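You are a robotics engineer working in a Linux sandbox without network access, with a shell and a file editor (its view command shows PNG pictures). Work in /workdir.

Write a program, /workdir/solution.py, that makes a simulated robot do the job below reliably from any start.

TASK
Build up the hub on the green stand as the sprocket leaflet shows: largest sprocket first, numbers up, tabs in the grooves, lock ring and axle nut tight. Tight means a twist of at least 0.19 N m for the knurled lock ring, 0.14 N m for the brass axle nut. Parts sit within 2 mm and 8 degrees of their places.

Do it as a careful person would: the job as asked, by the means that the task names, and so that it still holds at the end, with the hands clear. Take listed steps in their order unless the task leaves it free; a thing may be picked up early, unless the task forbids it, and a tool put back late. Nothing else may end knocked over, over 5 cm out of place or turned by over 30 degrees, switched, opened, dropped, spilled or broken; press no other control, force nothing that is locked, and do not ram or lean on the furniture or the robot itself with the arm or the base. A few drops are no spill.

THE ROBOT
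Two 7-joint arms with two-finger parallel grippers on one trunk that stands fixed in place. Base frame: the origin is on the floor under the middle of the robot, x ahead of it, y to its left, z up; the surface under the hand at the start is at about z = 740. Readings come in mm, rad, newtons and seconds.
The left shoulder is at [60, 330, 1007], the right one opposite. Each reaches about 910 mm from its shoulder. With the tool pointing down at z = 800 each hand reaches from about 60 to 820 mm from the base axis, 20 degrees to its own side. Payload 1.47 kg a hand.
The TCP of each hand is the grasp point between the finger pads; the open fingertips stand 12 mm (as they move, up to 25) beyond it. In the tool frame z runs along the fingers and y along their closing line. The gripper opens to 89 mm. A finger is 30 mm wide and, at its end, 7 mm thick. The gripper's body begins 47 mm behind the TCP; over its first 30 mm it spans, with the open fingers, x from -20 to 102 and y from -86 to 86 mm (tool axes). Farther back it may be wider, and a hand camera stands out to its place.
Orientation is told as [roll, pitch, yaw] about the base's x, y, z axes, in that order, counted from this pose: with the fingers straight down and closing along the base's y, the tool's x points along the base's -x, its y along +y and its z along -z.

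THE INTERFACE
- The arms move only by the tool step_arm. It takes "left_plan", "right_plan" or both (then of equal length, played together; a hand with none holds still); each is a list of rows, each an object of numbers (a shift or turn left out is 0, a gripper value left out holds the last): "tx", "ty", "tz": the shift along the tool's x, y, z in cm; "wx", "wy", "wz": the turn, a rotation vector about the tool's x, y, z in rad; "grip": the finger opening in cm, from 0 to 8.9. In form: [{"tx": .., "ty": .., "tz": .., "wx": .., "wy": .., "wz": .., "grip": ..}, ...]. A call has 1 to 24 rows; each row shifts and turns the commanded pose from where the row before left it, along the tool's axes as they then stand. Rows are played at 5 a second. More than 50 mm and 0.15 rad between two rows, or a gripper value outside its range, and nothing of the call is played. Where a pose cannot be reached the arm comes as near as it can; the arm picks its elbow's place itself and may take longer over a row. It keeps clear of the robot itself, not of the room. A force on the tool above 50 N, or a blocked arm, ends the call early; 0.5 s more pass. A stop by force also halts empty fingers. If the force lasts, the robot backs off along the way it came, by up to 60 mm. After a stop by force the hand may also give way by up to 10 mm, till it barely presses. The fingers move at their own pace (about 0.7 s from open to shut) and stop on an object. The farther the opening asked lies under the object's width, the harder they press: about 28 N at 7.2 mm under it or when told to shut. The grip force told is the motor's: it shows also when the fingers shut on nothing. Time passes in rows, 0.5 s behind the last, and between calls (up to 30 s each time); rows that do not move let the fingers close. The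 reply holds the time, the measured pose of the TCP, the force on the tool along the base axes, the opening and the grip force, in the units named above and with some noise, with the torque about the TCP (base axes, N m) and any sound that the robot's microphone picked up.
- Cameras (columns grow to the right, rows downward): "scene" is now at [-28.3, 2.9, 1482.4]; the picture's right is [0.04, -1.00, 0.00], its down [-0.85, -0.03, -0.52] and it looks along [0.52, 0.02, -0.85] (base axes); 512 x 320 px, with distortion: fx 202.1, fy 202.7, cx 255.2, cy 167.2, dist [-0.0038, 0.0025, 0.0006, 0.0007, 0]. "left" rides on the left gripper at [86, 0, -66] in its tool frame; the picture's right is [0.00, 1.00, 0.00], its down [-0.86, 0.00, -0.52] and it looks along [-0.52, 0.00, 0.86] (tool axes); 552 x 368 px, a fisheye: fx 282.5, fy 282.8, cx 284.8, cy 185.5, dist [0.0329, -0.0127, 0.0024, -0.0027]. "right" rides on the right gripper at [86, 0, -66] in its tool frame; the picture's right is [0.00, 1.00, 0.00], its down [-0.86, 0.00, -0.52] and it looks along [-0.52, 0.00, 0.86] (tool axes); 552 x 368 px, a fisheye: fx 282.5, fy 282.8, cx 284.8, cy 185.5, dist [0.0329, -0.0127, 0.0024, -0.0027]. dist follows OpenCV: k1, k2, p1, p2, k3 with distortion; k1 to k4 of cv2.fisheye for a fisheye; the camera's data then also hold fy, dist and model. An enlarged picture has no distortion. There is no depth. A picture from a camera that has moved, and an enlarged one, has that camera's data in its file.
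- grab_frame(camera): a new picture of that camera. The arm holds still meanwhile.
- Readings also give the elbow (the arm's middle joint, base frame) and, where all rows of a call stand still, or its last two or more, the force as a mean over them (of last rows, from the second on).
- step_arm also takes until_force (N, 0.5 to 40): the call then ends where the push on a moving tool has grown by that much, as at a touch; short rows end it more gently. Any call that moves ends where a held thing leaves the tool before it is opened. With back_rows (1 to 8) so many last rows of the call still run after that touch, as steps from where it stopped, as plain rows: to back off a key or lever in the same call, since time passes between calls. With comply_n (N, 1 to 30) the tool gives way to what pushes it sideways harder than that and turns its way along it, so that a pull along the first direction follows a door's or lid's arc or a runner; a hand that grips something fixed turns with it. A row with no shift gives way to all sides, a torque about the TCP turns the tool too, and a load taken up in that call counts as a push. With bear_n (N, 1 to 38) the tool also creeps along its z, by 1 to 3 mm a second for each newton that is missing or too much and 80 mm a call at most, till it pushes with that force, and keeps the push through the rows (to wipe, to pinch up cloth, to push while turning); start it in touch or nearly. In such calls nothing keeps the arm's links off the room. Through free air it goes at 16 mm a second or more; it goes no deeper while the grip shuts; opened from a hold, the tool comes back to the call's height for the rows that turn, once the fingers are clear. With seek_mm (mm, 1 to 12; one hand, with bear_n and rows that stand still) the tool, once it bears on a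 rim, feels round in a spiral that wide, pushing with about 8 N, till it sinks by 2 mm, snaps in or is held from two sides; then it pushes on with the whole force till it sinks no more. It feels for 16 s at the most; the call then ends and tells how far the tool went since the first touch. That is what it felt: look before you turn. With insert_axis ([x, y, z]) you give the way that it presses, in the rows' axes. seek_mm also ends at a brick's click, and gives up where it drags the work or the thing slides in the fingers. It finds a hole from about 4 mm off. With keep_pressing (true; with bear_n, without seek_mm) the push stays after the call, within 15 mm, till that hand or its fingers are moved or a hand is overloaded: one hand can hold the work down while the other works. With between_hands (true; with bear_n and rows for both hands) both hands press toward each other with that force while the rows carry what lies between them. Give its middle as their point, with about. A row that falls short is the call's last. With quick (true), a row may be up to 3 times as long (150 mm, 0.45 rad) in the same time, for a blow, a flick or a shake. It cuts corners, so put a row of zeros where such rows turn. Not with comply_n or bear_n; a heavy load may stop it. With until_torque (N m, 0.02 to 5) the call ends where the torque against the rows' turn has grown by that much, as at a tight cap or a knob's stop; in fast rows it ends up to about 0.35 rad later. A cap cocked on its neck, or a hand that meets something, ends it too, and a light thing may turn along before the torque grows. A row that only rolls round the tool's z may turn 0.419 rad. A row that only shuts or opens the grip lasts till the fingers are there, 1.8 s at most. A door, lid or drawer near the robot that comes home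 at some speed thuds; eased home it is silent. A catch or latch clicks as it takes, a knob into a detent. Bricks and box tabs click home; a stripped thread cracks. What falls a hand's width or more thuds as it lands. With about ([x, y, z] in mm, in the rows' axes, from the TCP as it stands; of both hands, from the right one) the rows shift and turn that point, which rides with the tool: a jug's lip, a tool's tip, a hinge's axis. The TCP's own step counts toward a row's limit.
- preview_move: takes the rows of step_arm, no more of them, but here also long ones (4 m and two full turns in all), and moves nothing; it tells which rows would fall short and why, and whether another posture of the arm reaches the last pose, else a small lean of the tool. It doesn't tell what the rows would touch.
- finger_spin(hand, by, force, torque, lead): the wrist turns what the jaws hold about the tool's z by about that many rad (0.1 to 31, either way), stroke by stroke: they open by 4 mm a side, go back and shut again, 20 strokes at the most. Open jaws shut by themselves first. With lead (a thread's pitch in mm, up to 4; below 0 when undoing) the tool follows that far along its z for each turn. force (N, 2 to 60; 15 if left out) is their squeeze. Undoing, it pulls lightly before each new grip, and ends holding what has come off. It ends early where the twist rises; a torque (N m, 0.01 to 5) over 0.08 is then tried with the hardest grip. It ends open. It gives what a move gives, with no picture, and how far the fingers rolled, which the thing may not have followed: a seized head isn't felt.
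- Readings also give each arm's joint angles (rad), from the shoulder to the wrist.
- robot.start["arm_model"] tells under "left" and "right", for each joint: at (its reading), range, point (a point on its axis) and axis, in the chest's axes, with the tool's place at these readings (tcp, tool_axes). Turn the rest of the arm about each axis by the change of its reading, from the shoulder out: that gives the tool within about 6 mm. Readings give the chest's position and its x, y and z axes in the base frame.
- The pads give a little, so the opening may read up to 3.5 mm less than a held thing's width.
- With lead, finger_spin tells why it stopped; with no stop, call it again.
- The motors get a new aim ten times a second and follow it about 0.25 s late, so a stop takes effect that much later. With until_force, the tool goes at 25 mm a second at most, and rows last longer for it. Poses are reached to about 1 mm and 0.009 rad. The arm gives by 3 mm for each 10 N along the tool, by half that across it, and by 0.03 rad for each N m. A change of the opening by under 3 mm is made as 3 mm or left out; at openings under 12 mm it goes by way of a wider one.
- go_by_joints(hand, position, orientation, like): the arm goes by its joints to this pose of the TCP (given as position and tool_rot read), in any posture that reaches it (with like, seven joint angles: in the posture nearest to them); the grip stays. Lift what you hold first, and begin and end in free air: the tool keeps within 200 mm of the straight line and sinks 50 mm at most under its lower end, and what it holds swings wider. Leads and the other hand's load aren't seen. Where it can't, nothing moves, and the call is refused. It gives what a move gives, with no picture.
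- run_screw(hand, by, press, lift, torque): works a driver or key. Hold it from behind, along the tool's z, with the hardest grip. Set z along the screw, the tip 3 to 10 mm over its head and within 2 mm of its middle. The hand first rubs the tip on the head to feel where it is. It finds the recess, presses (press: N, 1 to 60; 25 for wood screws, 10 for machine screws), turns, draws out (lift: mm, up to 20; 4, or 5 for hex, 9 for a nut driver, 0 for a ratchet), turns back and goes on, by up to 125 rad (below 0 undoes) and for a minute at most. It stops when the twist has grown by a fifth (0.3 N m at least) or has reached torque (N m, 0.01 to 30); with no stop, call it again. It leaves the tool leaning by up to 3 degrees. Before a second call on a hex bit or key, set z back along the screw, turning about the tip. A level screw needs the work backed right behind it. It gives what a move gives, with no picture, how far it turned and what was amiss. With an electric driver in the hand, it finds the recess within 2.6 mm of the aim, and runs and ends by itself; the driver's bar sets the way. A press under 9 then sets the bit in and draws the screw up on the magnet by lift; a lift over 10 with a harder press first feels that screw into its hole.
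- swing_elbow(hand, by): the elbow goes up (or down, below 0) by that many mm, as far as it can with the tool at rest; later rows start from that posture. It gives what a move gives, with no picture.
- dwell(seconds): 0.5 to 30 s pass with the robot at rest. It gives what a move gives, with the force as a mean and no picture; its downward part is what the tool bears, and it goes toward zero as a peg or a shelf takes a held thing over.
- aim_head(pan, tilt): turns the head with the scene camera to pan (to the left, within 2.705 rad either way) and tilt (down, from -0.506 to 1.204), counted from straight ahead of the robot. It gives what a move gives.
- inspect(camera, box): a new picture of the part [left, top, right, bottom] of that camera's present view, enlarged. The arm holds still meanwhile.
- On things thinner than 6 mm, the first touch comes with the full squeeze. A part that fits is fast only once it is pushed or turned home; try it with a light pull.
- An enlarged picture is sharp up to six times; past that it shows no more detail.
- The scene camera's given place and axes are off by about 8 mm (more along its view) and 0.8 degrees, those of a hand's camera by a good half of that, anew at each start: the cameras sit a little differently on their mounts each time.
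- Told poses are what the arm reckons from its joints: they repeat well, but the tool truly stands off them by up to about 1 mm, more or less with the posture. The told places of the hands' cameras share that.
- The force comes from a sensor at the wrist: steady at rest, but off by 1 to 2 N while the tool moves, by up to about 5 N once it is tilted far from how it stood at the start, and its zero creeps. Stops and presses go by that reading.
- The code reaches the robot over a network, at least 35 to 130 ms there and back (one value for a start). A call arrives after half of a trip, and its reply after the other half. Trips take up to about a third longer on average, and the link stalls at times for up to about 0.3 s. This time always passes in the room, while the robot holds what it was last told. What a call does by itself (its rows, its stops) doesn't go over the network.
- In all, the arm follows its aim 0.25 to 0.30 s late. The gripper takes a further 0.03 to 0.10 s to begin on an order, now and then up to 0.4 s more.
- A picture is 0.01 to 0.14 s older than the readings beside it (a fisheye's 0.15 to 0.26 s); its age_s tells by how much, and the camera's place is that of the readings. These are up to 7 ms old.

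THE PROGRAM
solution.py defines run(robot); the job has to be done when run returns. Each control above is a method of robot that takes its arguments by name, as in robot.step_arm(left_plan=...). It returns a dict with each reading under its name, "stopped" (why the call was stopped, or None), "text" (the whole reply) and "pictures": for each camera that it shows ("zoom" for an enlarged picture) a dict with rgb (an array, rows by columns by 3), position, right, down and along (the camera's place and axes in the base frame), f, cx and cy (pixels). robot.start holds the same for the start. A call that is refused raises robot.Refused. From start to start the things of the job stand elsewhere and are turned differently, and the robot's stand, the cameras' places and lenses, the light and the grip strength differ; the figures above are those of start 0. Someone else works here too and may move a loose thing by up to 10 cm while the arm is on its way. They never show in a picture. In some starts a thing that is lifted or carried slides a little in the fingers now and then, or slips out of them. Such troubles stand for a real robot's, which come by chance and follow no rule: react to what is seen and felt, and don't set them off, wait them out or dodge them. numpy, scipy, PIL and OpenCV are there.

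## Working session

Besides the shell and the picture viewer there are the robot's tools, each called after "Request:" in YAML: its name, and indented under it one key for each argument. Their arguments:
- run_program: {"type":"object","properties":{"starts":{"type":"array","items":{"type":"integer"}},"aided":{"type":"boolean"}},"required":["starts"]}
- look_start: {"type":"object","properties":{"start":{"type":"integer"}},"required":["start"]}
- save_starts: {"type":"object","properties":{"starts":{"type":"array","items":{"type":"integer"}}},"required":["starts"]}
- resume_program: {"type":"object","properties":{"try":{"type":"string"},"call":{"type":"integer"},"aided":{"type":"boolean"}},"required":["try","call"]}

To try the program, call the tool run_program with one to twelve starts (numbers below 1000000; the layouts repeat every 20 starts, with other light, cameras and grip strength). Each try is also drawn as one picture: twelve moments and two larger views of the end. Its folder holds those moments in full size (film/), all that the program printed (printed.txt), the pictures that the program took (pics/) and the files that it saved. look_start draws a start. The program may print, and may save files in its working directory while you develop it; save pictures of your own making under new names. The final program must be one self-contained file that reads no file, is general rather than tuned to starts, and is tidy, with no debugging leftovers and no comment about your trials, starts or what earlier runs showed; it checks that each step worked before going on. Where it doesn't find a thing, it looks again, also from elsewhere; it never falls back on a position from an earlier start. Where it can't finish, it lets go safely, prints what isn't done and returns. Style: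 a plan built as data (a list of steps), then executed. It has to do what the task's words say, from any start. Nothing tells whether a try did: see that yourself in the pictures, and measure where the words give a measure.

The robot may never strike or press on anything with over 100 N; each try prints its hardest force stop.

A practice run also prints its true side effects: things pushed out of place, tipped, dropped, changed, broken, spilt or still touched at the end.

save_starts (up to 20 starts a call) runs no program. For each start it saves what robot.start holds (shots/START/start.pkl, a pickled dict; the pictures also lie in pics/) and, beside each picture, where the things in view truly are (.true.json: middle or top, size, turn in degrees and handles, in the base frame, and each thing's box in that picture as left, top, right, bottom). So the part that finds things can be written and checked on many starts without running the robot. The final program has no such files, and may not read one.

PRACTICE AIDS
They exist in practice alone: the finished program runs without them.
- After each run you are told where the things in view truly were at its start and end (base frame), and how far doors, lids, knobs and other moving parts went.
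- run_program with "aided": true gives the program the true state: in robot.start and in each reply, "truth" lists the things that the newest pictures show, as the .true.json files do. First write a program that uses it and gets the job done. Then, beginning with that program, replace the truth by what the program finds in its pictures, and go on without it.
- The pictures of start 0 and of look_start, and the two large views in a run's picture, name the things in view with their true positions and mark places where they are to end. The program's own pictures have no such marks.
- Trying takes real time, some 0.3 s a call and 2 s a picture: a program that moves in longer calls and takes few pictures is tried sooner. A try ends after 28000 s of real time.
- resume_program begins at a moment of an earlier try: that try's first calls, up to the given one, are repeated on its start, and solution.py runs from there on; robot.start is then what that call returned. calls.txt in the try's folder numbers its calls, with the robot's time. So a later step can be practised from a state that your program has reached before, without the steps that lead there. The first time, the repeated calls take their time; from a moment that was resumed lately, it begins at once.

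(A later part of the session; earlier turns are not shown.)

```bash
cd /workdir; cat src/d_*.py src/e_*.py
```

```text
# ---------------------------------------------------------------- the robot

class Trouble(Exception):
    """A step did not go as it should."""


class OutOfReach(Trouble):
    """An arm does not get to a pose."""


class Missing(Trouble):
    """A search has been in vain."""


class Link:
    """Calls the robot's controls and keeps the newest value of each reading."""

    def __init__(self, robot):
        self.robot, self.reply = robot, robot.start

    def __call__(self, control, **arguments):
        try:
            reply = getattr(self.robot, control)(**arguments)
        except self.robot.Refused as refusal:
            raise Trouble(f"{control} was refused: {refusal}")
        self.reply = {**self.reply, **reply}
        return reply


class Head:
    def __init__(self, link):
        self.link, self.whole = link, link.robot.start["pictures"]["scene"]

    @staticmethod
    def camera(picture):
        return Pose(picture["position"], np.column_stack([picture[k] for k in ("right", "down", "along")]))

    def aim(self, pan, tilt):
        self.link("aim_head", pan=pan, tilt=tilt)
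        self.whole = self.link("grab_frame", camera="scene")["pictures"]["scene"]

    def look(self, points=None):
        """An enlarged view of the points, or of all that the camera sees. None if they lie outside it."""
        size = np.array(self.whole["rgb"].shape[1::-1])
        low, high = np.zeros(2), size
        if points is not None:
            uv = View(self.whole, self.camera(self.whole)).pixels(points)
            low, high = np.clip(uv.min(0), 0, size), np.clip(uv.max(0), 0, size)
        if min(high - low) < 12:
            return None
        picture = self.link("inspect", camera="scene", box=[int(v) for v in (*low, *high)])["pictures"]["zoom"]
        return View(picture, self.camera(picture))


class Arm:
    def __init__(self, link, name):
        self.link, self.name, self.side = link, name, 1 if name == "left" else -1
        self.lens, self.model = link.robot.start["pictures"][name], link.robot.start["arm_model"][name]
        self.mount, self.aim, self.rests = CAMERA_MOUNT, self.pose, 1
        self.missed = []        # goals that it has lately failed to reach

    def reading(self, name):
        return np.array(self.link.reply[f"{self.name}_{name}"], float)

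    @property
    def pose(self):
        return Pose(self.reading("position"), Rotation.from_euler("xyz", self.reading("tool_rot")).as_matrix() @ TOOL_DOWN)

    @property
    def opening(self):
        return float(self.reading("grip_width"))

    def heading(self, tool):
        """The tool's yaw, counted so that the wrist never turns through its end stop."""
        middle = 2.4 * self.side
        return middle + wrap(math.atan2(-tool.R[0, 1], tool.R[1, 1]) - middle)

    def rows_through(self, goals, step, swing=0.14, sink=25.0):
        """Rows along the straight ways from goal to goal, and the pose that they command. They are
        rounded as the robot rounds them, and each makes up for the rounding of the one before."""
        aim, rows = self.aim, []
        for goal in goals:
            start = aim
            spin = self.heading(goal) - self.heading(start)
            lean = rotvec((turn(z=spin) @ start.R).T @ goal.R)
            count = math.ceil(max(np.linalg.norm(goal.p - start.p) / step, (start.p[2] - goal.p[2]) / sink,
                                  (abs(spin) + np.linalg.norm(lean)) / swing, 0.5))
            for share in np.arange(1, count + 1) / count:
                row = aim.inv * Pose(start.p + share * (goal.p - start.p), turn(z=share * spin) @ start.R @ turn(*share * lean))
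                shift, twist = np.round(row.p, 1), np.round(rotvec(row.R), 3)
                rows.append(dict(zip(("tx", "ty", "tz", "wx", "wy", "wz"), map(float, [*shift / 10, *twist]))))
                aim = aim * Pose(shift, turn(*twist))
        return rows, aim

    def play(self, rows, **stops):
        """Plays the rows and returns why they were stopped, or None."""
        for first in range(0, len(rows), 24):
            stopped = self.link("step_arm", **{f"{self.name}_plan": rows[first:first + 24]}, **stops)["stopped"]
            if stopped:
                return stopped
        return None

    def move(self, *goals, step=45.0, opening=None, **stops):
        """Goes through free air, from goal to goal, and comes to rest. The poses reached scatter
        about the commanded ones, so their running mean keeps `aim` true."""
        rows, self.aim = self.rows_through(goals, step)
        if opening is not None:
            rows[0]["grip"] = round(opening / 10, 2)
        stopped = self.play(rows + [{}, {}], **stops)
        miss = self.aim.inv * self.pose
        if stopped or np.linalg.norm(miss.p) > 5 or angle_between(self.aim, self.pose) > 0.04:
            self.aim, self.rests = self.pose, 1
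            if stopped and "left the tool" in stopped:
                raise Trouble(f"the part slipped out of the {self.name} hand")
            self.missed.append(goals[-1])
            raise OutOfReach(f"the {self.name} arm did not get there: {stopped or 'it fell short'}")
        self.rests = min(self.rests + 1, 4)
        self.aim = self.aim * Pose(miss.p / self.rests, turn(*rotvec(miss.R) / self.rests))

    def feel(self, goal, force, step=2.0):
        """Goes towards the goal and tells whether a touch stopped it."""
        start = self.aim
        rows, self.aim = self.rows_through([goal], step)
        if not self.play(rows, until_force=force):
            return False
        way = self.aim.p - start.p
        self.aim, self.rests = Pose(start.p + way * ((self.pose.p - start.p) @ way) / (way @ way), self.aim.R), 1
        return True

    def grip(self, opening):
        self.play([{"grip": round(opening / 10, 2)}, {}, {}])
        return self.opening

    def spin(self, turns, **limit):
        """Turns what the fingers hold along a thread of 1 mm pitch, or back. Returns the turns that
        were made and why they ended early, or None."""
        start, made, stopped = self.pose.p[2], 0.0, None
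        for _ in range(6):
            left = (abs(turns) - made) * 2 * math.pi
            if stopped or left < 0.5:
                break
            if made:
                self.move(self.aim.at_height(start - math.copysign(made, turns)))
            reply = self.link("finger_spin", hand=self.name, by=math.copysign(min(left, 31), turns),
                              lead=math.copysign(1, turns), **limit)
            made, stopped = made + abs(reply["fingers rolled"]) / (2 * math.pi), reply["stopped"]
            note("spun", made, self.pose.p[2] - start, self.opening, stopped)
            self.unwind()
        return made, stopped

    def unwind(self):
        """Rolls the wrist back to the middle of its range."""
        roll = self.side * self.reading("joint angles")[6]
        count = math.ceil(abs(roll) / 0.4 + 1e-9)
        self.play([{"wz": round(roll / count, 3)}] * count + [{}, {}])
        self.aim = self.pose

    def posture_for(self, goal):
        """Joint angles for the goal with the elbow up, and how far they leave the tool from it."""
        bearing = self.side * -math.atan2(goal.p[1] - self.model["point"][0][1], goal.p[0] - self.model["point"][0][0])
        angles = np.array([bearing + 0.3, 0, -0.3, 1.9, 0, 1.2, wrap(bearing + self.side * self.heading(goal) - math.pi)])
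        chest = Pose(self.link.reply["chest position"], np.transpose(self.link.reply["chest axes"]))
        for _ in range(30):
            frame, joints = chest, []
            for angle, at, point, axis in zip(angles, self.model["at"], self.model["point"], self.model["axis"]):
                joints.append((frame(point), frame.R @ axis))
                frame = frame * Pose(point, turn(*np.multiply(axis, angle - at))) * Pose(np.negative(point))
            tool = frame * Pose(self.model["tcp"], np.transpose(self.model["tool_axes"]))
            slopes = np.array([[*np.cross(axis, tool.p - point), *300 * axis] for point, axis in joints]).T
            slopes[:, 2] = 0
            miss = np.append(goal.p - tool.p, 300 * rotvec(goal.R @ tool.R.T))
            change = slopes.T @ np.linalg.solve(slopes @ slopes.T + 100 * np.eye(6), miss)
            angles += change * min(1.0, 0.3 / (np.abs(change).max() + 1e-9))
        return angles, np.linalg.norm(miss)

    def reaches(self, goal):
        """Whether the arm gets to the goal in its working posture, away from the wrist's end stops."""
        if any(math.dist(goal.p, missed.p) < 100 and angle_between(goal, missed) < 0.3 for missed in self.missed):
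            return False
        angles, miss = self.posture_for(goal)
        low, high = np.transpose(self.model["range"])
        return miss < 1 and 0.6 < angles[3] < high[3] - 0.015 and all(((low + 0.25 < angles) & (angles < high - 0.25))[4:])

    def follows(self, *goals):
        """Whether the robot's own preview finds the way through the goals in reach."""
        reply = self.link("preview_move", **{f"{self.name}_plan": self.rows_through(goals, 200, 0.8, 200)[0]})
        return "fall short" not in reply["text"]

    @property
    def parking(self):
        return Pose([280, 480 * self.side, 1020], tool_axes(self.side * 1.571))

    def unfold(self):
        """Goes to the parking place by the joints, into the posture that it works in."""
        self.link("go_by_joints", hand=self.name, position=self.parking.p.tolist(),
                  orientation=[0.0, 0.0, self.side * 1.571], like=self.posture_for(self.parking)[0].tolist())
        self.aim = self.parking

    def picture(self, point, radius):
        """An enlarged picture of what lies within `radius` of the point."""
        x, y, z = (self.pose * self.mount).inv(point)
        height, width = self.lens["rgb"].shape[:2]
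        scale = self.lens["f"] * math.atan2(math.hypot(x, y), z) / (math.hypot(x, y) + 1e-9)
        half = float(np.clip(self.lens["f"] * radius / math.hypot(x, y, z), 46, height / 2))
        u = np.clip(self.lens["cx"] + scale * x, half, width - half)
        v = np.clip(self.lens["cy"] + scale * y, half, height - half)
        box = [int(round(edge)) for edge in (u - half, v - half, u + half, v + half)]
        return self.link("inspect", camera=self.name, box=box)["pictures"]["zoom"]

    def look(self, point, radius):
        picture = self.picture(point, radius)
        return hand_view(picture, self.pose, self.mount, self.opening)

    def calibrate(self):
        """Finds the camera's true place on the hand from pictures of the fingers."""
        fits = []
        for opening in (30, 60, 89):
            self.grip(opening)
            picture = self.picture(self.pose([0, 0, fingertip(opening) - 8]), 24 + 0.55 * opening)
            fits.append(fit_mount(picture, self.opening))
        good = [mount for mount, support in fits if support > 0.75]
        if not good:
            raise Trouble(f"the {self.name} camera does not show its fingers clearly")
        self.mount = mean_pose(good)


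# ---------------------------------------------------------------- the parts and how to hold them

TABLE, BOARD, STAND_TOP = -134.3, -125.3, -111.0        # heights in the hub's frame
BOARD_LOW, BOARD_HIGH, STAND_HALF = np.array([-172, -381]), np.array([159, 381]), 57


@dataclass(frozen=True)
class Grasp:
    tool: Pose              # in the part's frame
    width: float
    slanted: bool = False   # the hand comes in along its fingers, not from straight above
    drags: bool = False     # it only serves to pull the part along
    handicap: float = 0.0

    @property
    def opening(self):
        return min(89.0, self.width + 6)


def upright_grasp(yaw, width, depth, offset=0.0):
    """Fingers straight down, their tips `depth` under the part's top."""
    axes = tool_axes(yaw)
    return Grasp(Pose(-axes @ [offset, 0, fingertip(width) - depth], axes), width, handicap=0.3 * abs(offset))


def corner_grasp(yaw, pitch, width, depth, inset=0.0, **more):
    """Fingers leaning, their lowest corners `depth` under the part's top."""
    axes = tool_axes(yaw, pitch)
    corner = turn(z=yaw) @ [inset, 0, -depth]
    return Grasp(Pose(corner - axes @ [-15, 0, fingertip(width)], axes), width, **more)


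def rim_grasps(radius, directions, depth):
    """Grasps across a rim, in the directions in which it is narrowest and lies flat on the pads. With
    nothing under the part the fingers are upright; on a surface only their corners get low enough."""
    half = math.pi / directions
    yaws, width = spins(directions, math.pi / 2 + half), 2 * radius * math.cos(half)
    return dict(grasps=[upright_grasp(yaw, width, depth) for yaw in yaws],
                low_grasps=[corner_grasp(yaw, 0.16, width, 4) for yaw in yaws])


def window_grasps(width, first):
    """Grasps by the middle, through two windows, for what is wider than the jaws."""
    return dict(grasps=[corner_grasp(yaw, math.pi / 4, width, 7) for yaw in spins(6, first)],
                low_grasps=[corner_grasp(yaw, 0.38, width, 4, 1) for yaw in spins(6, first)])


def tumbled_grasps(pose):
    """Grasps from straight above for the sleeve where it leans or lies on its side."""
    middle, fall = pose([0, 0, -6]), math.atan2(pose.R[1, 2], pose.R[0, 2])
    tools = [Pose(middle - axes @ [offset, 0, fingertip(18) - 5], axes)
             for axes in (tool_axes(fall), tool_axes(fall + math.pi)) for offset in (0, -10, 10)]
    return [Grasp(pose.inv * tool, 18, handicap=0.3 * abs((tool.inv(middle))[0])) for tool in tools]


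def hooks(kind, pose):
    """Holds for reaching under the stack: shut fingers in the part's bore, or round a small part."""
    width, inset = (0, 0) if kind.bore > 10 else (22, 4)
    middle = level(pose([0, 0, -kind.height / 2]))
    tools = [middle * corner_grasp(yaw, pitch, width, 0, inset).tool for pitch in (0.9, 0.65) for yaw in spins(24)]
    return [Grasp(pose.inv * tool, width, slanted=True, drags=True) for tool in tools]


@dataclass(frozen=True, eq=False)
class Kind:
    name: str
    shape: Callable
    radius: float
    bore: float
    height: float
    perch: float                # its top over the board while it sits on its peg
    grasps: list
    low_grasps: list = None     # for when it is off its peg, if those differ
    corners: int = 0            # how often its outline repeats; 0 if it is round
    keyed: bool = False         # it has tabs, and a number by one of them
    face: tuple = (0, 0)        # the radii between which its colour is judged, or its number is printed
    tint: Callable = None       # of (redder, yellower) than its surroundings: 0 to 1
    tilts: tuple = (0.15, 0.3, 0.5, 0.7)    # how far it may lean where it has been dropped

    @property
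    def tops(self):
        """The heights of its top on its peg, on the board and on the table, in the hub's frame."""
        return BOARD + self.perch, BOARD + self.height, TABLE + self.height


def ramp(value, none, full):
    return np.clip((value - none) / (full - none), 0, 1)


def sprocket(teeth):
    radius, root = pitch_radius(teeth) + 2.25, pitch_radius(teeth) - 4.05
    grasps = window_grasps(47.0, 0) if teeth > 21 else rim_grasps(radius, 12 if teeth >= 19 else 18, 5.5 if teeth > 12 else 4.2)
    middle, half = root - 2.35 if teeth >= 19 else (15.6 + root) / 2, min(2.2, (root - 15.6) / 4)
    return Kind(f"{teeth}-tooth sprocket", sprocket_shape(teeth), radius, 15.6, 2, 14, **grasps,
                corners=teeth, keyed=True, face=(middle - half, middle + half))


GUARD = Kind("spoke guard", guard_shape(), 61.5, 17.5, 2, 14, **window_grasps(55.6, math.pi / 6), corners=6)
SPROCKETS = [sprocket(teeth) for teeth in (28, 24, 21, 19, 17, 15, 13, 12)]
SPACER = Kind("spacer ring", ring_shape(21.0, 17.5, 2.3), 21, 17.5, 2.85, 12.9, **rim_grasps(21, 18, 3.7),
              face=(18, 20.5), tint=lambda redder, yellower: ramp(redder, 0.1, 0.3))
LOCK_RING = Kind("lock ring", ring_shape(20.87, 14.72, 8.6), 21, 14.7, 9, 17, rim_grasps(21, 12, 6)["grasps"],
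                 face=(15.5, 20), tint=lambda redder, yellower: ramp(yellower, 0, -0.15))
SLEEVE = Kind("sleeve", sleeve_shape(), 9, 5.3, 12, 17,
              [upright_grasp(yaw, 18, 8, offset) for offset in (0, -10, 10) for yaw in spins(24)]
              + [corner_grasp(yaw, pitch, 18, 10, 4, slanted=True, handicap=3.5 + 8 * pitch) for pitch in (0.25, 0.45) for yaw in spins(24)],
              face=(5.8, 8.2), tint=lambda redder, yellower: ramp(yellower, 0.02, -0.12), tilts=(0.3, 0.55, 0.8, math.pi / 2))
NUT = Kind("axle nut", nut_shape(), 9.7, 5, 9, 17, [upright_grasp(yaw, 16.8, 6) for yaw in spins(6, math.pi / 2)], corners=6,
           face=(5.8, 8.0), tint=lambda redder, yellower: ramp(yellower, 0.02, 0.15))


@dataclass(frozen=True)
class Step:
    kind: Kind
    mouth: float        # the height on the hub at which its bore has to find the shaft
    seat: float         # the height of its underside when it is home
    torque: float = 0   # N m, for the parts that are screwed on

    @property
    def top(self):
        return self.seat + self.kind.height


def build_plan():
    """The leaflet's steps."""
    stack = [GUARD, SPROCKETS[0]]
    for kind in SPROCKETS[1:]:
        stack += [SPACER, kind]
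    plan, height = [], SHOULDER
    for kind in stack:
        plan.append(Step(kind, BODY_TOP, height))
        height += kind.height
    return plan + [Step(LOCK_RING, THREAD_TOP, height, torque=0.28),
                   Step(SLEEVE, AXLE_TOP, THREAD_TOP),
                   Step(NUT, AXLE_TOP, THREAD_TOP + SLEEVE.height, torque=0.2)]


# ---------------------------------------------------------------- room for the hand

def block(xs, ys, zs):
    return np.stack(np.meshgrid(*[np.linspace(a, b, 2 + int(abs(b - a) / 9)) for a, b in (xs, ys, zs)]), -1).reshape(-1, 3)


def hand_points(opening):
    """Points that fill the hand, in the tool frame."""
    y, tip = opening / 2, fingertip(opening)
    knuckle = np.array([0, 55 + 0.37 * opening, -36 - 0.38 * opening])
    link = np.linspace([0, y + 16, tip - 42], knuckle, 7)
    finger = np.vstack([block((-15, 15), (y, y + 7), (tip - 40, tip)), block((-10, 10), (y + 7, y + 14), (tip - 42, tip - 10)),
                        link + [7, 0, 0], link - [7, 0, 0], block((-7, 7), (knuckle[1],) * 2, (knuckle[2] - 20, knuckle[2]))])
    body = [block((-21 - 0.16 * back, 31 + 0.07 * back), (-53, 53), (-47 - back,) * 2) for back in range(0, 161, 16)]
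    return np.vstack([finger, finger * [1, -1, 1], *body,
                      block((-59, -34), (-18, 18), (-124, -83)), block((82, 114), (-15, 15), (-102, -66))])


def box_clearance(points, low, high, top):
    """The least distance from the points to a box with these corners that stands on the table."""
    beside = np.maximum(low - points[:, :2], points[:, :2] - high).max(1)
    return np.maximum(beside, points[:, 2] - top).min()


def clearance(points, columns):
    """The least distance from the points to upright columns (x, y, radius, low, high)."""
    x, y, radius, low, high = np.reshape(columns, (-1, 5)).T[:, :, None]
    beside = np.hypot(points[:, 0] - x, points[:, 1] - y) - radius
    beyond = np.maximum(low - points[:, 2], points[:, 2] - high)
    outside, inside = np.hypot(np.maximum(beside, 0), np.maximum(beyond, 0)), np.minimum(np.maximum(beside, beyond), 0)
    return float((outside + inside).min(initial=np.inf))
```

```bash
cd /workdir; cat src/f_*.py; sed -n 1,330p src/g_job.py
```

```text
# ---------------------------------------------------------------- finding the parts

@dataclass(eq=False)
class Sighting:
    kind: Kind
    pose: Pose
    score: float
    view: View = None   # the hand's close view, if the pose comes from one
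    reversed: bool = False

    @property
    def shape(self):
        return posed(self.kind.shape, Pose(R=np.diag([1, -1, 1]))) if self.reversed else self.kind.shape

    def near(self, other, distance):
        return math.dist(self.pose.p[:2], other.pose.p[:2]) < distance


def find_stand(view):
    """The middle of the green stand's top, or None."""
    chart = Map([view], level([500, 0, 762]), (330, 520), 2.0)
    red, green, blue = np.log(cv2.GaussianBlur(chart.rgb, (0, 0), 1.0) + 12).transpose(2, 0, 1)
    mask = ((green - red > 0.15) & (green - blue > 0.08)).astype(np.uint8)
    best, stand = 45.0, None
    for contour in cv2.findContours(cv2.morphologyEx(mask, cv2.MORPH_CLOSE, np.ones((5, 5))), cv2.RETR_EXTERNAL, cv2.CHAIN_APPROX_NONE)[0]:
        centre, size, _ = cv2.minAreaRect(contour)
        miss = np.abs(np.multiply(size, chart.cell) - 113).sum()
        if miss < best:
            best, stand = miss, chart.pose(*centre).p
    return stand


def find_hub(view, shape, guess, reach, rises):
    """The hub's pose within reach of the guess, and how well it fits."""
    fits = []
    for rise in rises:
        pose = guess + rise * UP
        for spread, count in ((reach, 6), (15, 6), (5, 60)):
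            yaws = spins(count, -math.pi / 3, 2 * math.pi / 3)
            pose = search(view, shape, level(pose.p, guess.yaw), spread, yawed(yaws))
        fits.append(refine([(view, shape)], pose, [4, 4, 4 if len(rises) > 1 else 0, 0, 0, 0.05]))
    return best_of(fits)


def ring_mean(chart, image, inner, outer):
    n = int(outer / chart.cell) + 1
    radius = np.hypot(*np.meshgrid(*[np.arange(-n, n + 1) * chart.cell] * 2))
    ring = ((radius >= inner) & (radius <= outer)).astype(np.float32)
    return cv2.filter2D(image, -1, ring / ring.sum())


def tinge(chart, kind):
    """For each place in the map, how well its colour suits the part: from 0.4 to 1."""
    tone = np.log(chart.rgb + 12)
    if not kind.tint:
        return np.ones(tone.shape[:2])
    colour = ring_mean(chart, tone, *kind.face) - ring_mean(chart, tone, kind.face[1] + 5, kind.face[1] + 10)
    red, green, blue = colour.transpose(2, 0, 1)
    return 0.4 + 0.6 * kind.tint(red - green, red - blue)


def stances(kind, tilt, count):
    """The ways in which the part may lean by this much, each in `count` turns that tell its outline apart."""
    middle = Pose([0, 0, -kind.height / 2])
    falls = spins(1 if tilt == 0 else 16 if tilt < 1 else 36)
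    turns = yawed(spins(count * (2 if kind is GUARD else 1), period=2 * math.pi / kind.corners) if kind.corners else [0.0])
    return [middle * Pose(R=turn(tilt * math.cos(fall), tilt * math.sin(fall))) * middle.inv * spin
            for fall in falls for spin in turns]


def evidence(shape, eye):
    """A shape that shows only a few straight edges fits many things, so it counts for less."""
    return min(1.0, len(shape(eye)[0]) / 180) ** 0.5


def spot_parts(chart, kinds, lost=None):
    """Places in the map that may hold the parts; the lost one may also lean. Parts on top of each
    other are allowed for, but a small part counts less inside a clearly seen large one."""
    free, sightings = np.ones(chart.rgb.shape[:2], np.float32), []
    for kind in sorted(dict.fromkeys(kinds), key=lambda k: (-k.radius, k is LOCK_RING)):
        outline = kind.shape(1e4 * UP)
        shapes = [(stance.yaw, posed(lambda eye: outline, stance)) for stance in stances(kind, 0, 6)]
        if kind is lost:
            shapes += [(stance.yaw, posed(kind.shape, stance)) for tilt in kind.tilts for stance in stances(kind, tilt, 6)]
        scores, yaws = np.zeros_like(free), np.zeros_like(free)
        for yaw, shape in shapes:
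            match = chart.match(shape) * evidence(shape, chart.eye)
            yaws[match > scores], scores = yaw, np.maximum(scores, match)
        scores *= (0.6 + 0.4 * free) * tinge(chart, kind)
        for rank in range(kinds.count(kind) + 3):
            _, score, _, (column, row) = cv2.minMaxLoc(scores)
            cv2.circle(scores, (column, row), int(kind.radius / chart.cell), 0, -1)
            if score > 0.22:
                sightings.append(Sighting(kind, level(chart.pose(column, row).p, chart.plane.yaw + yaws[row, column]), score))
            if score > 0.35 and rank < kinds.count(kind):
                cv2.circle(free, (column, row), int(kind.radius / chart.cell), 0, -1)
    return sightings


def along_sight(view, pose, rise):
    """The pose, moved along the line of sight till it is so much higher."""
    ray = pose.p - view.camera.p
    return pose + ray * rise / ray[2]


def leeway(kind, shift, rise, tilt):
    return [shift, shift, rise, tilt, tilt, 0.05 * bool(kind.corners)]


def fit_part(view, kind, guess, spread, tilt=0.0, shape=None):
    """The pose of a part that lies near the guess and leans by about this much, and how well it fits."""
    shape, ways, fits = shape or kind.shape, stances(kind, tilt, 10), []
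    for variants in [[way] for way in ways] if kind is SLEEVE else [ways]:
        pose = search(view, shape, guess, spread, variants)
        if kind.keyed:
            pose = search(view, shape, pose, 1.5, yawed(spins(kind.corners)))
        pose, support = refine([(view, shape)], pose, leeway(kind, 3, 2, 0.15 if tilt else 0.02))
        if tilt and support > 0.4:
            pose, support = refine([(view, shape)], pose, leeway(kind, 3, 2, 0.15))
        fits.append((pose, support * evidence(kind.shape, pose.inv(view.camera.p))))
    pose, support = best_of(fits)
    if kind is SPACER:      # a plain ring also fits the sprockets' bores
        chart = Map([view], pose, 32, 0.5)
        support *= min(1.0, 1.5 * tinge(chart, kind)[tuple(chart.half)])
    return pose, support


def ink(view, kind, pose):
    """How much dark print there is at the place of a sprocket's number, as a share of the metal's brightness."""
    inner, outer = kind.face
    chart = Map([view], pose * Pose([-(inner + outer) / 2, 0, 0]), 6, 0.15)
    grey = cv2.GaussianBlur(chart.rgb.mean(2), (0, 0), 1.2)
    metal = cv2.morphologyEx(grey, cv2.MORPH_CLOSE, np.ones((15, 15)))
    middle, rows, columns = chart.half[0], *(int(share * (outer - inner) / chart.cell) for share in (0.7, 0.5))
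    return ((metal - grey) / (metal + 10))[middle - rows:middle + rows + 1, middle - columns:middle + columns + 1].mean()


def shows_number(view, kind, guess):
    pose, _ = refine([(view, kind.shape)], search(view, kind.shape, guess, 4), leeway(kind, 2, 2, 0.02))
    return max(ink(view, kind, pose * spin) for spin in yawed(spins(3))) > 0.07


def upside_down(sighting):
    """The sighting of a sprocket that shows no number, with its outline fitted as a mirror image."""
    kind, view = sighting.kind, sighting.view
    back = Sighting(kind, sighting.pose, sighting.score, view, reversed=True)
    start = search(view, back.shape, back.pose, 1.5, yawed(spins(2 * kind.corners)))
    back.pose, _ = refine([(view, back.shape)], start, leeway(kind, 1, 1, 0.02))
    return back


# ---------------------------------------------------------------- the job

HOVER, CLOSE = 65.0, 25.0   # how far back from a grasp the hand takes its two looks
ATTEMPTS = 14
CERTAIN = 1.0               # the score of a place where a part has just been
GENTLE, CREEP = 1.2, 0.4    # N and mm a row: a touch that does not swing a thin part in the fingers


def likeliest_axis(pecks):
    """Where to try next after pecks (x, y, height) that landed on a shaft's rim. Its axis is near
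    where it was seen, not just where they were and, if the rim is bevelled, nearer to the deeper ones."""
    spots = np.mgrid[-2.5:2.55:0.1, -2.5:2.55:0.1].reshape(2, -1).T
    apart = np.linalg.norm(spots[:, None] - pecks[:, :2], axis=2)
    cost = 5 * np.log(1 + (spots ** 2).sum(1) / 1.2) - 2 * np.log(1 - 0.8 * np.exp(-(apart / 0.35) ** 2)).sum(1)
    out, up = (values - values.mean(-1, keepdims=True) for values in (np.minimum(apart, 2), pecks[:, 2]))
    bevel = np.clip(out @ up / ((out ** 2).sum(1) + 0.1), 0, 1)
    cost += ((up - bevel[:, None] * out) ** 2).sum(1) / 0.35 ** 2
    return spots[cost.argmin()]


def natural_heading(tool):
    """The heading at which a hand that leans like this has the most reach to spare."""
    return math.pi / 2 - 0.3 * tool.R[2, 0]


@dataclass
class Hold:
    arm: Arm
    kind: Kind
    grasp: Grasp
    part: Pose      # in the tool frame
    origin: Pose    # where the part was taken from
    reversed: bool  # its number faces away from the hand
    yaw: float = 0  # the part's turn on the hub
    tries: int = 0


class Job:
    def __init__(self, robot, plan):
        self.link, self.plan, self.done = Link(robot), plan, 0
        self.head = Head(self.link)
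        self.arms = [Arm(self.link, "left"), Arm(self.link, "right")]
        self.hub, self.hubs = None, {}      # as last seen, and as each arm reckons it
        self.bench, self.head_error = None, np.zeros(3)
        self.sightings = []                 # in the order in which they are to be tried
        self.obstacles = []                 # empty pegs and whatever the fingers have met, as columns
        self.places = []                    # of the fitted parts, in the hub's frame
        self.tried = []                     # the tool's poses at the picks of this step
        self.working, self.hold, self.tightened = self.arms[0], None, None

    # ---- getting about

    def safe_height(self, tool):
        """The tool's height at which the hand, and what it holds, pass over the axle."""
        return self.hub.p[2] + AXLE_TOP + 20 - (hand_points(18) @ tool.R[2]).min()

    def route(self, start, goal):
        """Up, across and down to the goal."""
        if math.dist(goal.p[:2], start.p[:2]) < 30 and angle_between(start, goal) < 0.3:
            return [goal.at_height(max(goal.p[2], start.p[2])), goal]
        height = max(self.safe_height(start), self.safe_height(goal))
        return [pose.at_height(max(height, pose.p[2])) for pose in (start, goal)] + [goal]

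    def travel(self, arm, goal, opening=None):
        """Goes to the goal with the other arm out of the way, from a fresh posture if need be."""
        if self.working is not arm:
            self.park()
        self.working = arm
        if not arm.follows(*self.route(arm.aim, goal)):
            note("UNFOLD", arm.name, goal.p, arm.heading(goal), arm.reading("joint angles"))
            arm.feel(arm.aim.at_height(max(arm.aim.p[2] + 5, self.safe_height(arm.aim) + 70)), 12, step=5)
            arm.unfold()
            if not arm.follows(*self.route(arm.aim, goal)):
                arm.missed.append(goal)
                raise OutOfReach(f"the {arm.name} arm cannot get there")
        arm.move(*self.route(arm.aim, goal), step=30 if self.hold else 45, opening=opening)

    def park(self):
        self.travel(self.working, self.working.parking)

    # ---- the hub

    def locate_stand(self):
        for aim in (None, (0.0, 1.0), (0.5, 0.95), (-0.5, 0.95), (0.0, 0.7)):
            if aim:
                self.head.aim(*aim)
            stand = find_stand(self.head.look())
            if stand is not None:
                return stand
        raise Trouble("the green stand is not to be seen")

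    def measure_hub(self, arm):
        """Measures the hub as this arm reckons places, from another side if need be."""
        shape = hub_shape()
        for heading in (1.57, 2.4, 3.14):
            axes, pose = tool_axes(arm.side * heading), self.hub
            if not self.hubs:
                self.travel(arm, Pose(pose.p + 110 * UP, axes))
                pose, support = find_hub(arm.look(pose([0, 0, -15]), 80), shape, pose, 45, range(-15, 16, 5))
                if support < 0.5:
                    continue
            self.travel(arm, Pose(pose.p + 70 * UP, axes))
            view = arm.look(pose([0, 0, -10]), 45)
            pose, support = refine([(view, shape)], search(view, shape, pose, 4), [3, 3, 3, 0, 0, 0.05])
            if support > 0.5:
                self.hub = self.hubs[arm] = pose
                return
        raise Trouble("the hub is not seen clearly")

    def prepare(self):
        for arm in self.arms:
            arm.unfold()
        stand = self.locate_stand()
        self.hub = self.bench = level(stand - STAND_TOP * UP)
        tiles = self.head_tiles()
        for arm in self.arms:
            self.travel(arm, Pose(self.hub.p + [-60, arm.side * 60, 130], tool_axes(arm.side * math.pi / 2)))
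            arm.calibrate()
            self.measure_hub(arm)
        self.bench, self.head_error = self.hub, (stand - self.hub.p) * [1, 1, 0]
        self.survey(tiles)

    def stack(self, count):
        """The first parts of the plan in their places, as tubes in the hub's frame."""
        return [(0, step.kind.radius, step.seat, step.top) for step in self.plan[:count]]

    def bulk(self, count):
        """The hub with so many parts on, as tubes in its frame."""
        return [(0, 29, STAND_TOP, SHOULDER)] + HUB_COLUMNS + self.stack(count)

    def assembly_shape(self):
        """The hub with the parts that are on it."""
        stack = self.stack(self.done)
        shapes = [unhidden(posed(step.kind.shape, place), HUB_COLUMNS + stack[k + 1:])
                  for k, (step, place) in enumerate(zip(self.plan, self.places))] + [unhidden(hub_shape(), stack)]
        return lambda eye: joined(*[shape(eye) for shape in shapes])

    # ---- finding parts

    def head_tiles(self):
        corners = [[(x + i * 260, y + j * 350, BOARD) for i in (0, 1) for j in (0, 1)] for x in (-250, -10) for y in (-500, -170, 160)]
        views = [self.head.look(self.bench(tile) + self.head_error) for tile in corners]
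        return [view for view in views if view]

    def view_of(self, place, radius):
        """A view from straight above a place on the board, in a list that is empty if no hand gets there."""
        for arm in sorted(self.arms, key=lambda arm: -arm.side * place[1]):
            for heading in (1.57, 2.4, 3.14, 0.8):
                axes = tool_axes(arm.side * heading, 0.25)
                tool = Pose(place - axes @ CAMERA_MOUNT.p, axes).at_height(self.hub.p[2] + 85)
                if arm.reaches(tool):
                    with suppress(OutOfReach):
                        self.travel(arm, tool, opening=89)
                        return [arm.look(np.append(place[:2], self.hub.p[2] + BOARD + 8), radius)]
        return []

    def spot(self, views, middle, height, half, cell, lost=None):
        """Sightings of the parts that are still to be fitted, at this height round the middle."""
        if not views:
            return []
        for view in views:
            for _, radius, low, high in self.bulk(self.done):
                if high > height:
                    view.hide(self.hub(np.vstack([arc(radius, z, spacing=4)[0] for z in (max(low, height), high)])))
        chart = Map(views, level([*middle[:2], self.hub.p[2] + height]), half, cell)
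        sightings = spot_parts(chart, [step.kind for step in self.plan[self.done:]], lost)
        return [sighting for sighting in sightings if self.bench.inv(sighting.pose.p)[0] < BOARD_HIGH[0]]

    def survey(self, tiles=None):
        """Looks for all parts with the head, and with a hand where the hub hides the board from it."""
        if not tiles:
            self.park()
            tiles = self.head_tiles()
        for view in tiles:
            view.camera = view.camera + -self.head_error
        behind = self.hub.p * (1 + 105 / np.linalg.norm(self.hub.p[:2]))
        self.sightings = (self.spot(tiles, self.bench.p, BOARD + 13, (240, 490), 0.7)
                          + self.spot(self.view_of(behind, 110), behind, BOARD + 13, 110, 0.5))
        self.sort_sightings()

    def sort_sightings(self):
        """Keeps those of the parts still to be fitted: the clearest first, and like parts from left to right."""
        pending = [step.kind for step in self.plan[self.done:]]
        self.sightings = [sighting for sighting in self.sightings if sighting.kind in pending]
        self.sightings.sort(key=lambda s: (-min(s.score, 0.6), -s.pose.p[1]) if s.kind is SPACER else (-s.score, 0))

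    def off_axis(self, place):
        return math.dist(place[:2], self.hub.p[:2])

    def look_round(self, kind, places):
        """Looks from above for a lost part round these places, and puts what is new there first.
        Near the hub it looks on the stack, and under it from all sides."""
        known, seen = [s for s in self.sighted(kind) if s.score > 0.6], []
        if any(self.off_axis(place) < 110 for place in places):
            top = min(self.plan[self.done].seat, BODY_TOP) + kind.height
            seen = self.spot(self.view_of(self.hub.p, 110), self.hub.p, top, 65 + kind.radius, 0.5, kind)
            seen = [s for s in seen if self.off_axis(s.pose.p) < GUARD.radius]
            places = [place for place in places if self.off_axis(place) >= 110] + [self.bench(polar(125, a)) for a in spins(4)]
        for place in places:
            views = self.view_of(place, 140)
            for top in kind.tops:
                seen += self.spot(views, place, top, 140 + kind.radius / 2, 0.6, kind)
        fresh = []
        for sighting in sorted(seen, key=lambda s: -s.score):
            if sighting.kind is kind and not any(sighting.near(other, 15) for other in known + fresh):
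                self.forget(sighting)
                fresh.append(sighting)
        self.sightings = fresh + self.sightings
        note("round", kind.name, *[f'{s.score:.2f}{s.pose.p.round()}' for s in self.sighted(kind)[:5]])

    def sighted(self, kind):
        return [sighting for sighting in self.sightings if sighting.kind is kind]

    def remember(self, kind, pose, view=None):
        """Notes where a part has just been seen or put, as the first place to look for it."""
        self.sightings.insert(0, Sighting(kind, pose, CERTAIN, view))

    def forget(self, sighting):
        self.sightings = [s for s in self.sightings if s.kind is not sighting.kind or not s.near(sighting, 15)]

    def look_closely(self, sighting):
        """A sighting from where the hand would go in, of a part that stands on its peg, lies flat or leans."""
        kind, guess = sighting.kind, level(sighting.pose.p)
        choice = self.choose_grasp(kind, sighting.pose, self.done)
        if not choice:
            return Sighting(kind, guess, 0.0)
        arm, grasp, _ = choice
        self.travel(arm, self.way_in(sighting.pose * grasp.tool, grasp, HOVER), opening=min(89, grasp.opening + 20))
        view = arm.look(guess.p, kind.radius + 28)
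        rises = (0, -5, 5) if self.on_stack(guess) else [self.hub.p[2] + top - guess.p[2] for top in kind.tops]
        guesses = [along_sight(view, guess, rise) for rise in rises]
        fits = [fit_part(view, kind, start, 26) for start in guesses]
        for tilt in kind.tilts:
            if best_of(fits)[1] < (0.7 if tilt < 0.2 or kind is SLEEVE else 0.75):
                fits += [fit_part(view, kind, start, 26, tilt) for start in guesses]
        pose, support = best_of(fits)
        note("look", kind.name, pose.p, pose.yaw, pose.tilt, support)
        return Sighting(kind, pose, support, view)

    def first_look(self, sighting):
        """The close sighting of a part, or None if it is not there. A doubtful one gets another look."""
        found = self.look_closely(sighting)
        if found.score > 0.42 and (found.score < 0.57 or found.pose.tilt > 0.2 or not found.near(sighting, 20)):
            found = self.look_closely(found)
        return found if found.score > 0.57 else None

    def with_side_told(self, sighting):
        """Looks for a sprocket's number, from straight above if the close view does not show it."""
        kind, pose = sighting.kind, sighting.pose
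        if not kind.keyed or shows_number(sighting.view, kind, pose):
            return sighting
        views = self.view_of(pose.p, kind.radius + 15)
        return sighting if any(shows_number(view, kind, pose) for view in views) else upside_down(sighting)

    def find(self, kind):
        """A close sighting of the part. Where it is not as it was seen, the search grows ever wider."""
        last = [sighting.pose.p for sighting in self.sighted(kind)[:1]]
        everywhere = [self.bench([x, y, BOARD]) for y in range(400, -401, -200) for x in (-150, 60)]
        searches = [(lambda: None, 1), (lambda: self.look_round(kind, last), 4),
                    (self.survey, 3), (lambda: self.look_round(kind, everywhere), 8)]
        duds = []
        for look, tries in searches:
            look()
            for sighting in [s for s in self.sighted(kind) if not any(s.near(dud, 8) for dud in duds)][:tries]:
                self.forget(sighting)
                found = sighting if sighting.view else self.first_look(sighting)
                if found:
                    return self.with_side_told(found)
                duds.append(sighting)
        raise Missing(f"the {kind.name} is nowhere to be seen within reach")

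    # ---- choosing a grasp

    def loose_things(self):
        """The parts still on the board and the other obstacles there, as columns."""
        pending = [step.kind for step in self.plan[self.done:]]
        parts = [s for kind in dict.fromkeys(pending) for rank, s in enumerate(self.sighted(kind))
                 if s.score > 0.45 or rank < pending.count(kind) - bool(self.hold and self.hold.kind is kind)]
        return self.obstacles + [(*s.pose.p[:2], s.kind.radius, 0, s.pose.p[2]) for s in parts]

    def hub_clearance(self, points, built):
        """How far the points keep from the stand and the hub, whose thin discs are taken as thicker."""
        x, y, z = self.hub.p
        return min(clearance(points, [(x, y, radius, z + low - 12, z + high) for _, radius, low, high in self.bulk(built)]),
                   box_clearance(self.hub.inv(points), -STAND_HALF, STAND_HALF, STAND_TOP))

    def clutter_clearance(self, points):
        """How far the points keep from the leaflet and the clutter that slope up behind the board."""
        ahead, _, up = self.bench.inv(points).T
        return (0.7 * (BOARD_HIGH[0] + up - BOARD - ahead)).min()

    def room(self, points, spare, built):
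        """How far the points keep from the hub with so many parts on and from all else but the thing at `spare`."""
        others = [column for column in self.loose_things() if math.dist(column[:2], spare[:2]) > column[2]]
        return min(self.hub_clearance(points, built), clearance(points, others), self.clutter_clearance(points))

    def ground_clearance(self, points):
        """How far the points keep from the board and the table."""
        points = self.bench.inv(points)
        return min(box_clearance(points, BOARD_LOW, BOARD_HIGH, BOARD), points[:, 2].min() - TABLE)

    @staticmethod
    def way_in(tool, grasp, distance):
        return tool + distance * (-tool.R[:, 2] if grasp.slanted else UP)

    def swept(self, tool, grasp):
        """Points that the hand passes on its way to the grasp, short of the last bit, which it feels."""
        way = [self.way_in(tool, grasp, distance) for distance in np.linspace(6, HOVER, 6)]
        hand = hand_points(grasp.opening)
        return np.vstack([pose(hand) for pose in way + [way[-1] + rise * UP for rise in (20, 40, 60, 85)]])

    def on_peg(self, kind, pose):
        return abs(pose.p[2] - self.hub.p[2] - kind.tops[0]) < 3 and pose.tilt < 0.06

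    def on_stack(self, pose):
        return pose.p[2] > self.hub.p[2] + SHOULDER - 20

    def choose_grasp(self, kind, pose, built, stay=1):
        """The arm and grasp for a part, and the room that they leave; or None. A part that cannot
        be lifted past the hub with so many parts on gets a hold that drags it."""
        if kind is SLEEVE and pose.tilt > 0.2:
            grasps = tumbled_grasps(pose)
        else:
            grasps = kind.low_grasps if kind.low_grasps and (self.tried or not self.on_peg(kind, pose)) else kind.grasps
        gap = np.inf if self.on_stack(pose) else self.off_axis(pose.p) - kind.radius - max(tube[1] for tube in self.bulk(built))
        choice = self.best_grasp([grasp for grasp in grasps if grasp.slanted or gap > 3], pose, built, stay)
        return choice or self.best_grasp(hooks(kind, pose) if gap < 50 else [], pose, built, stay)
```

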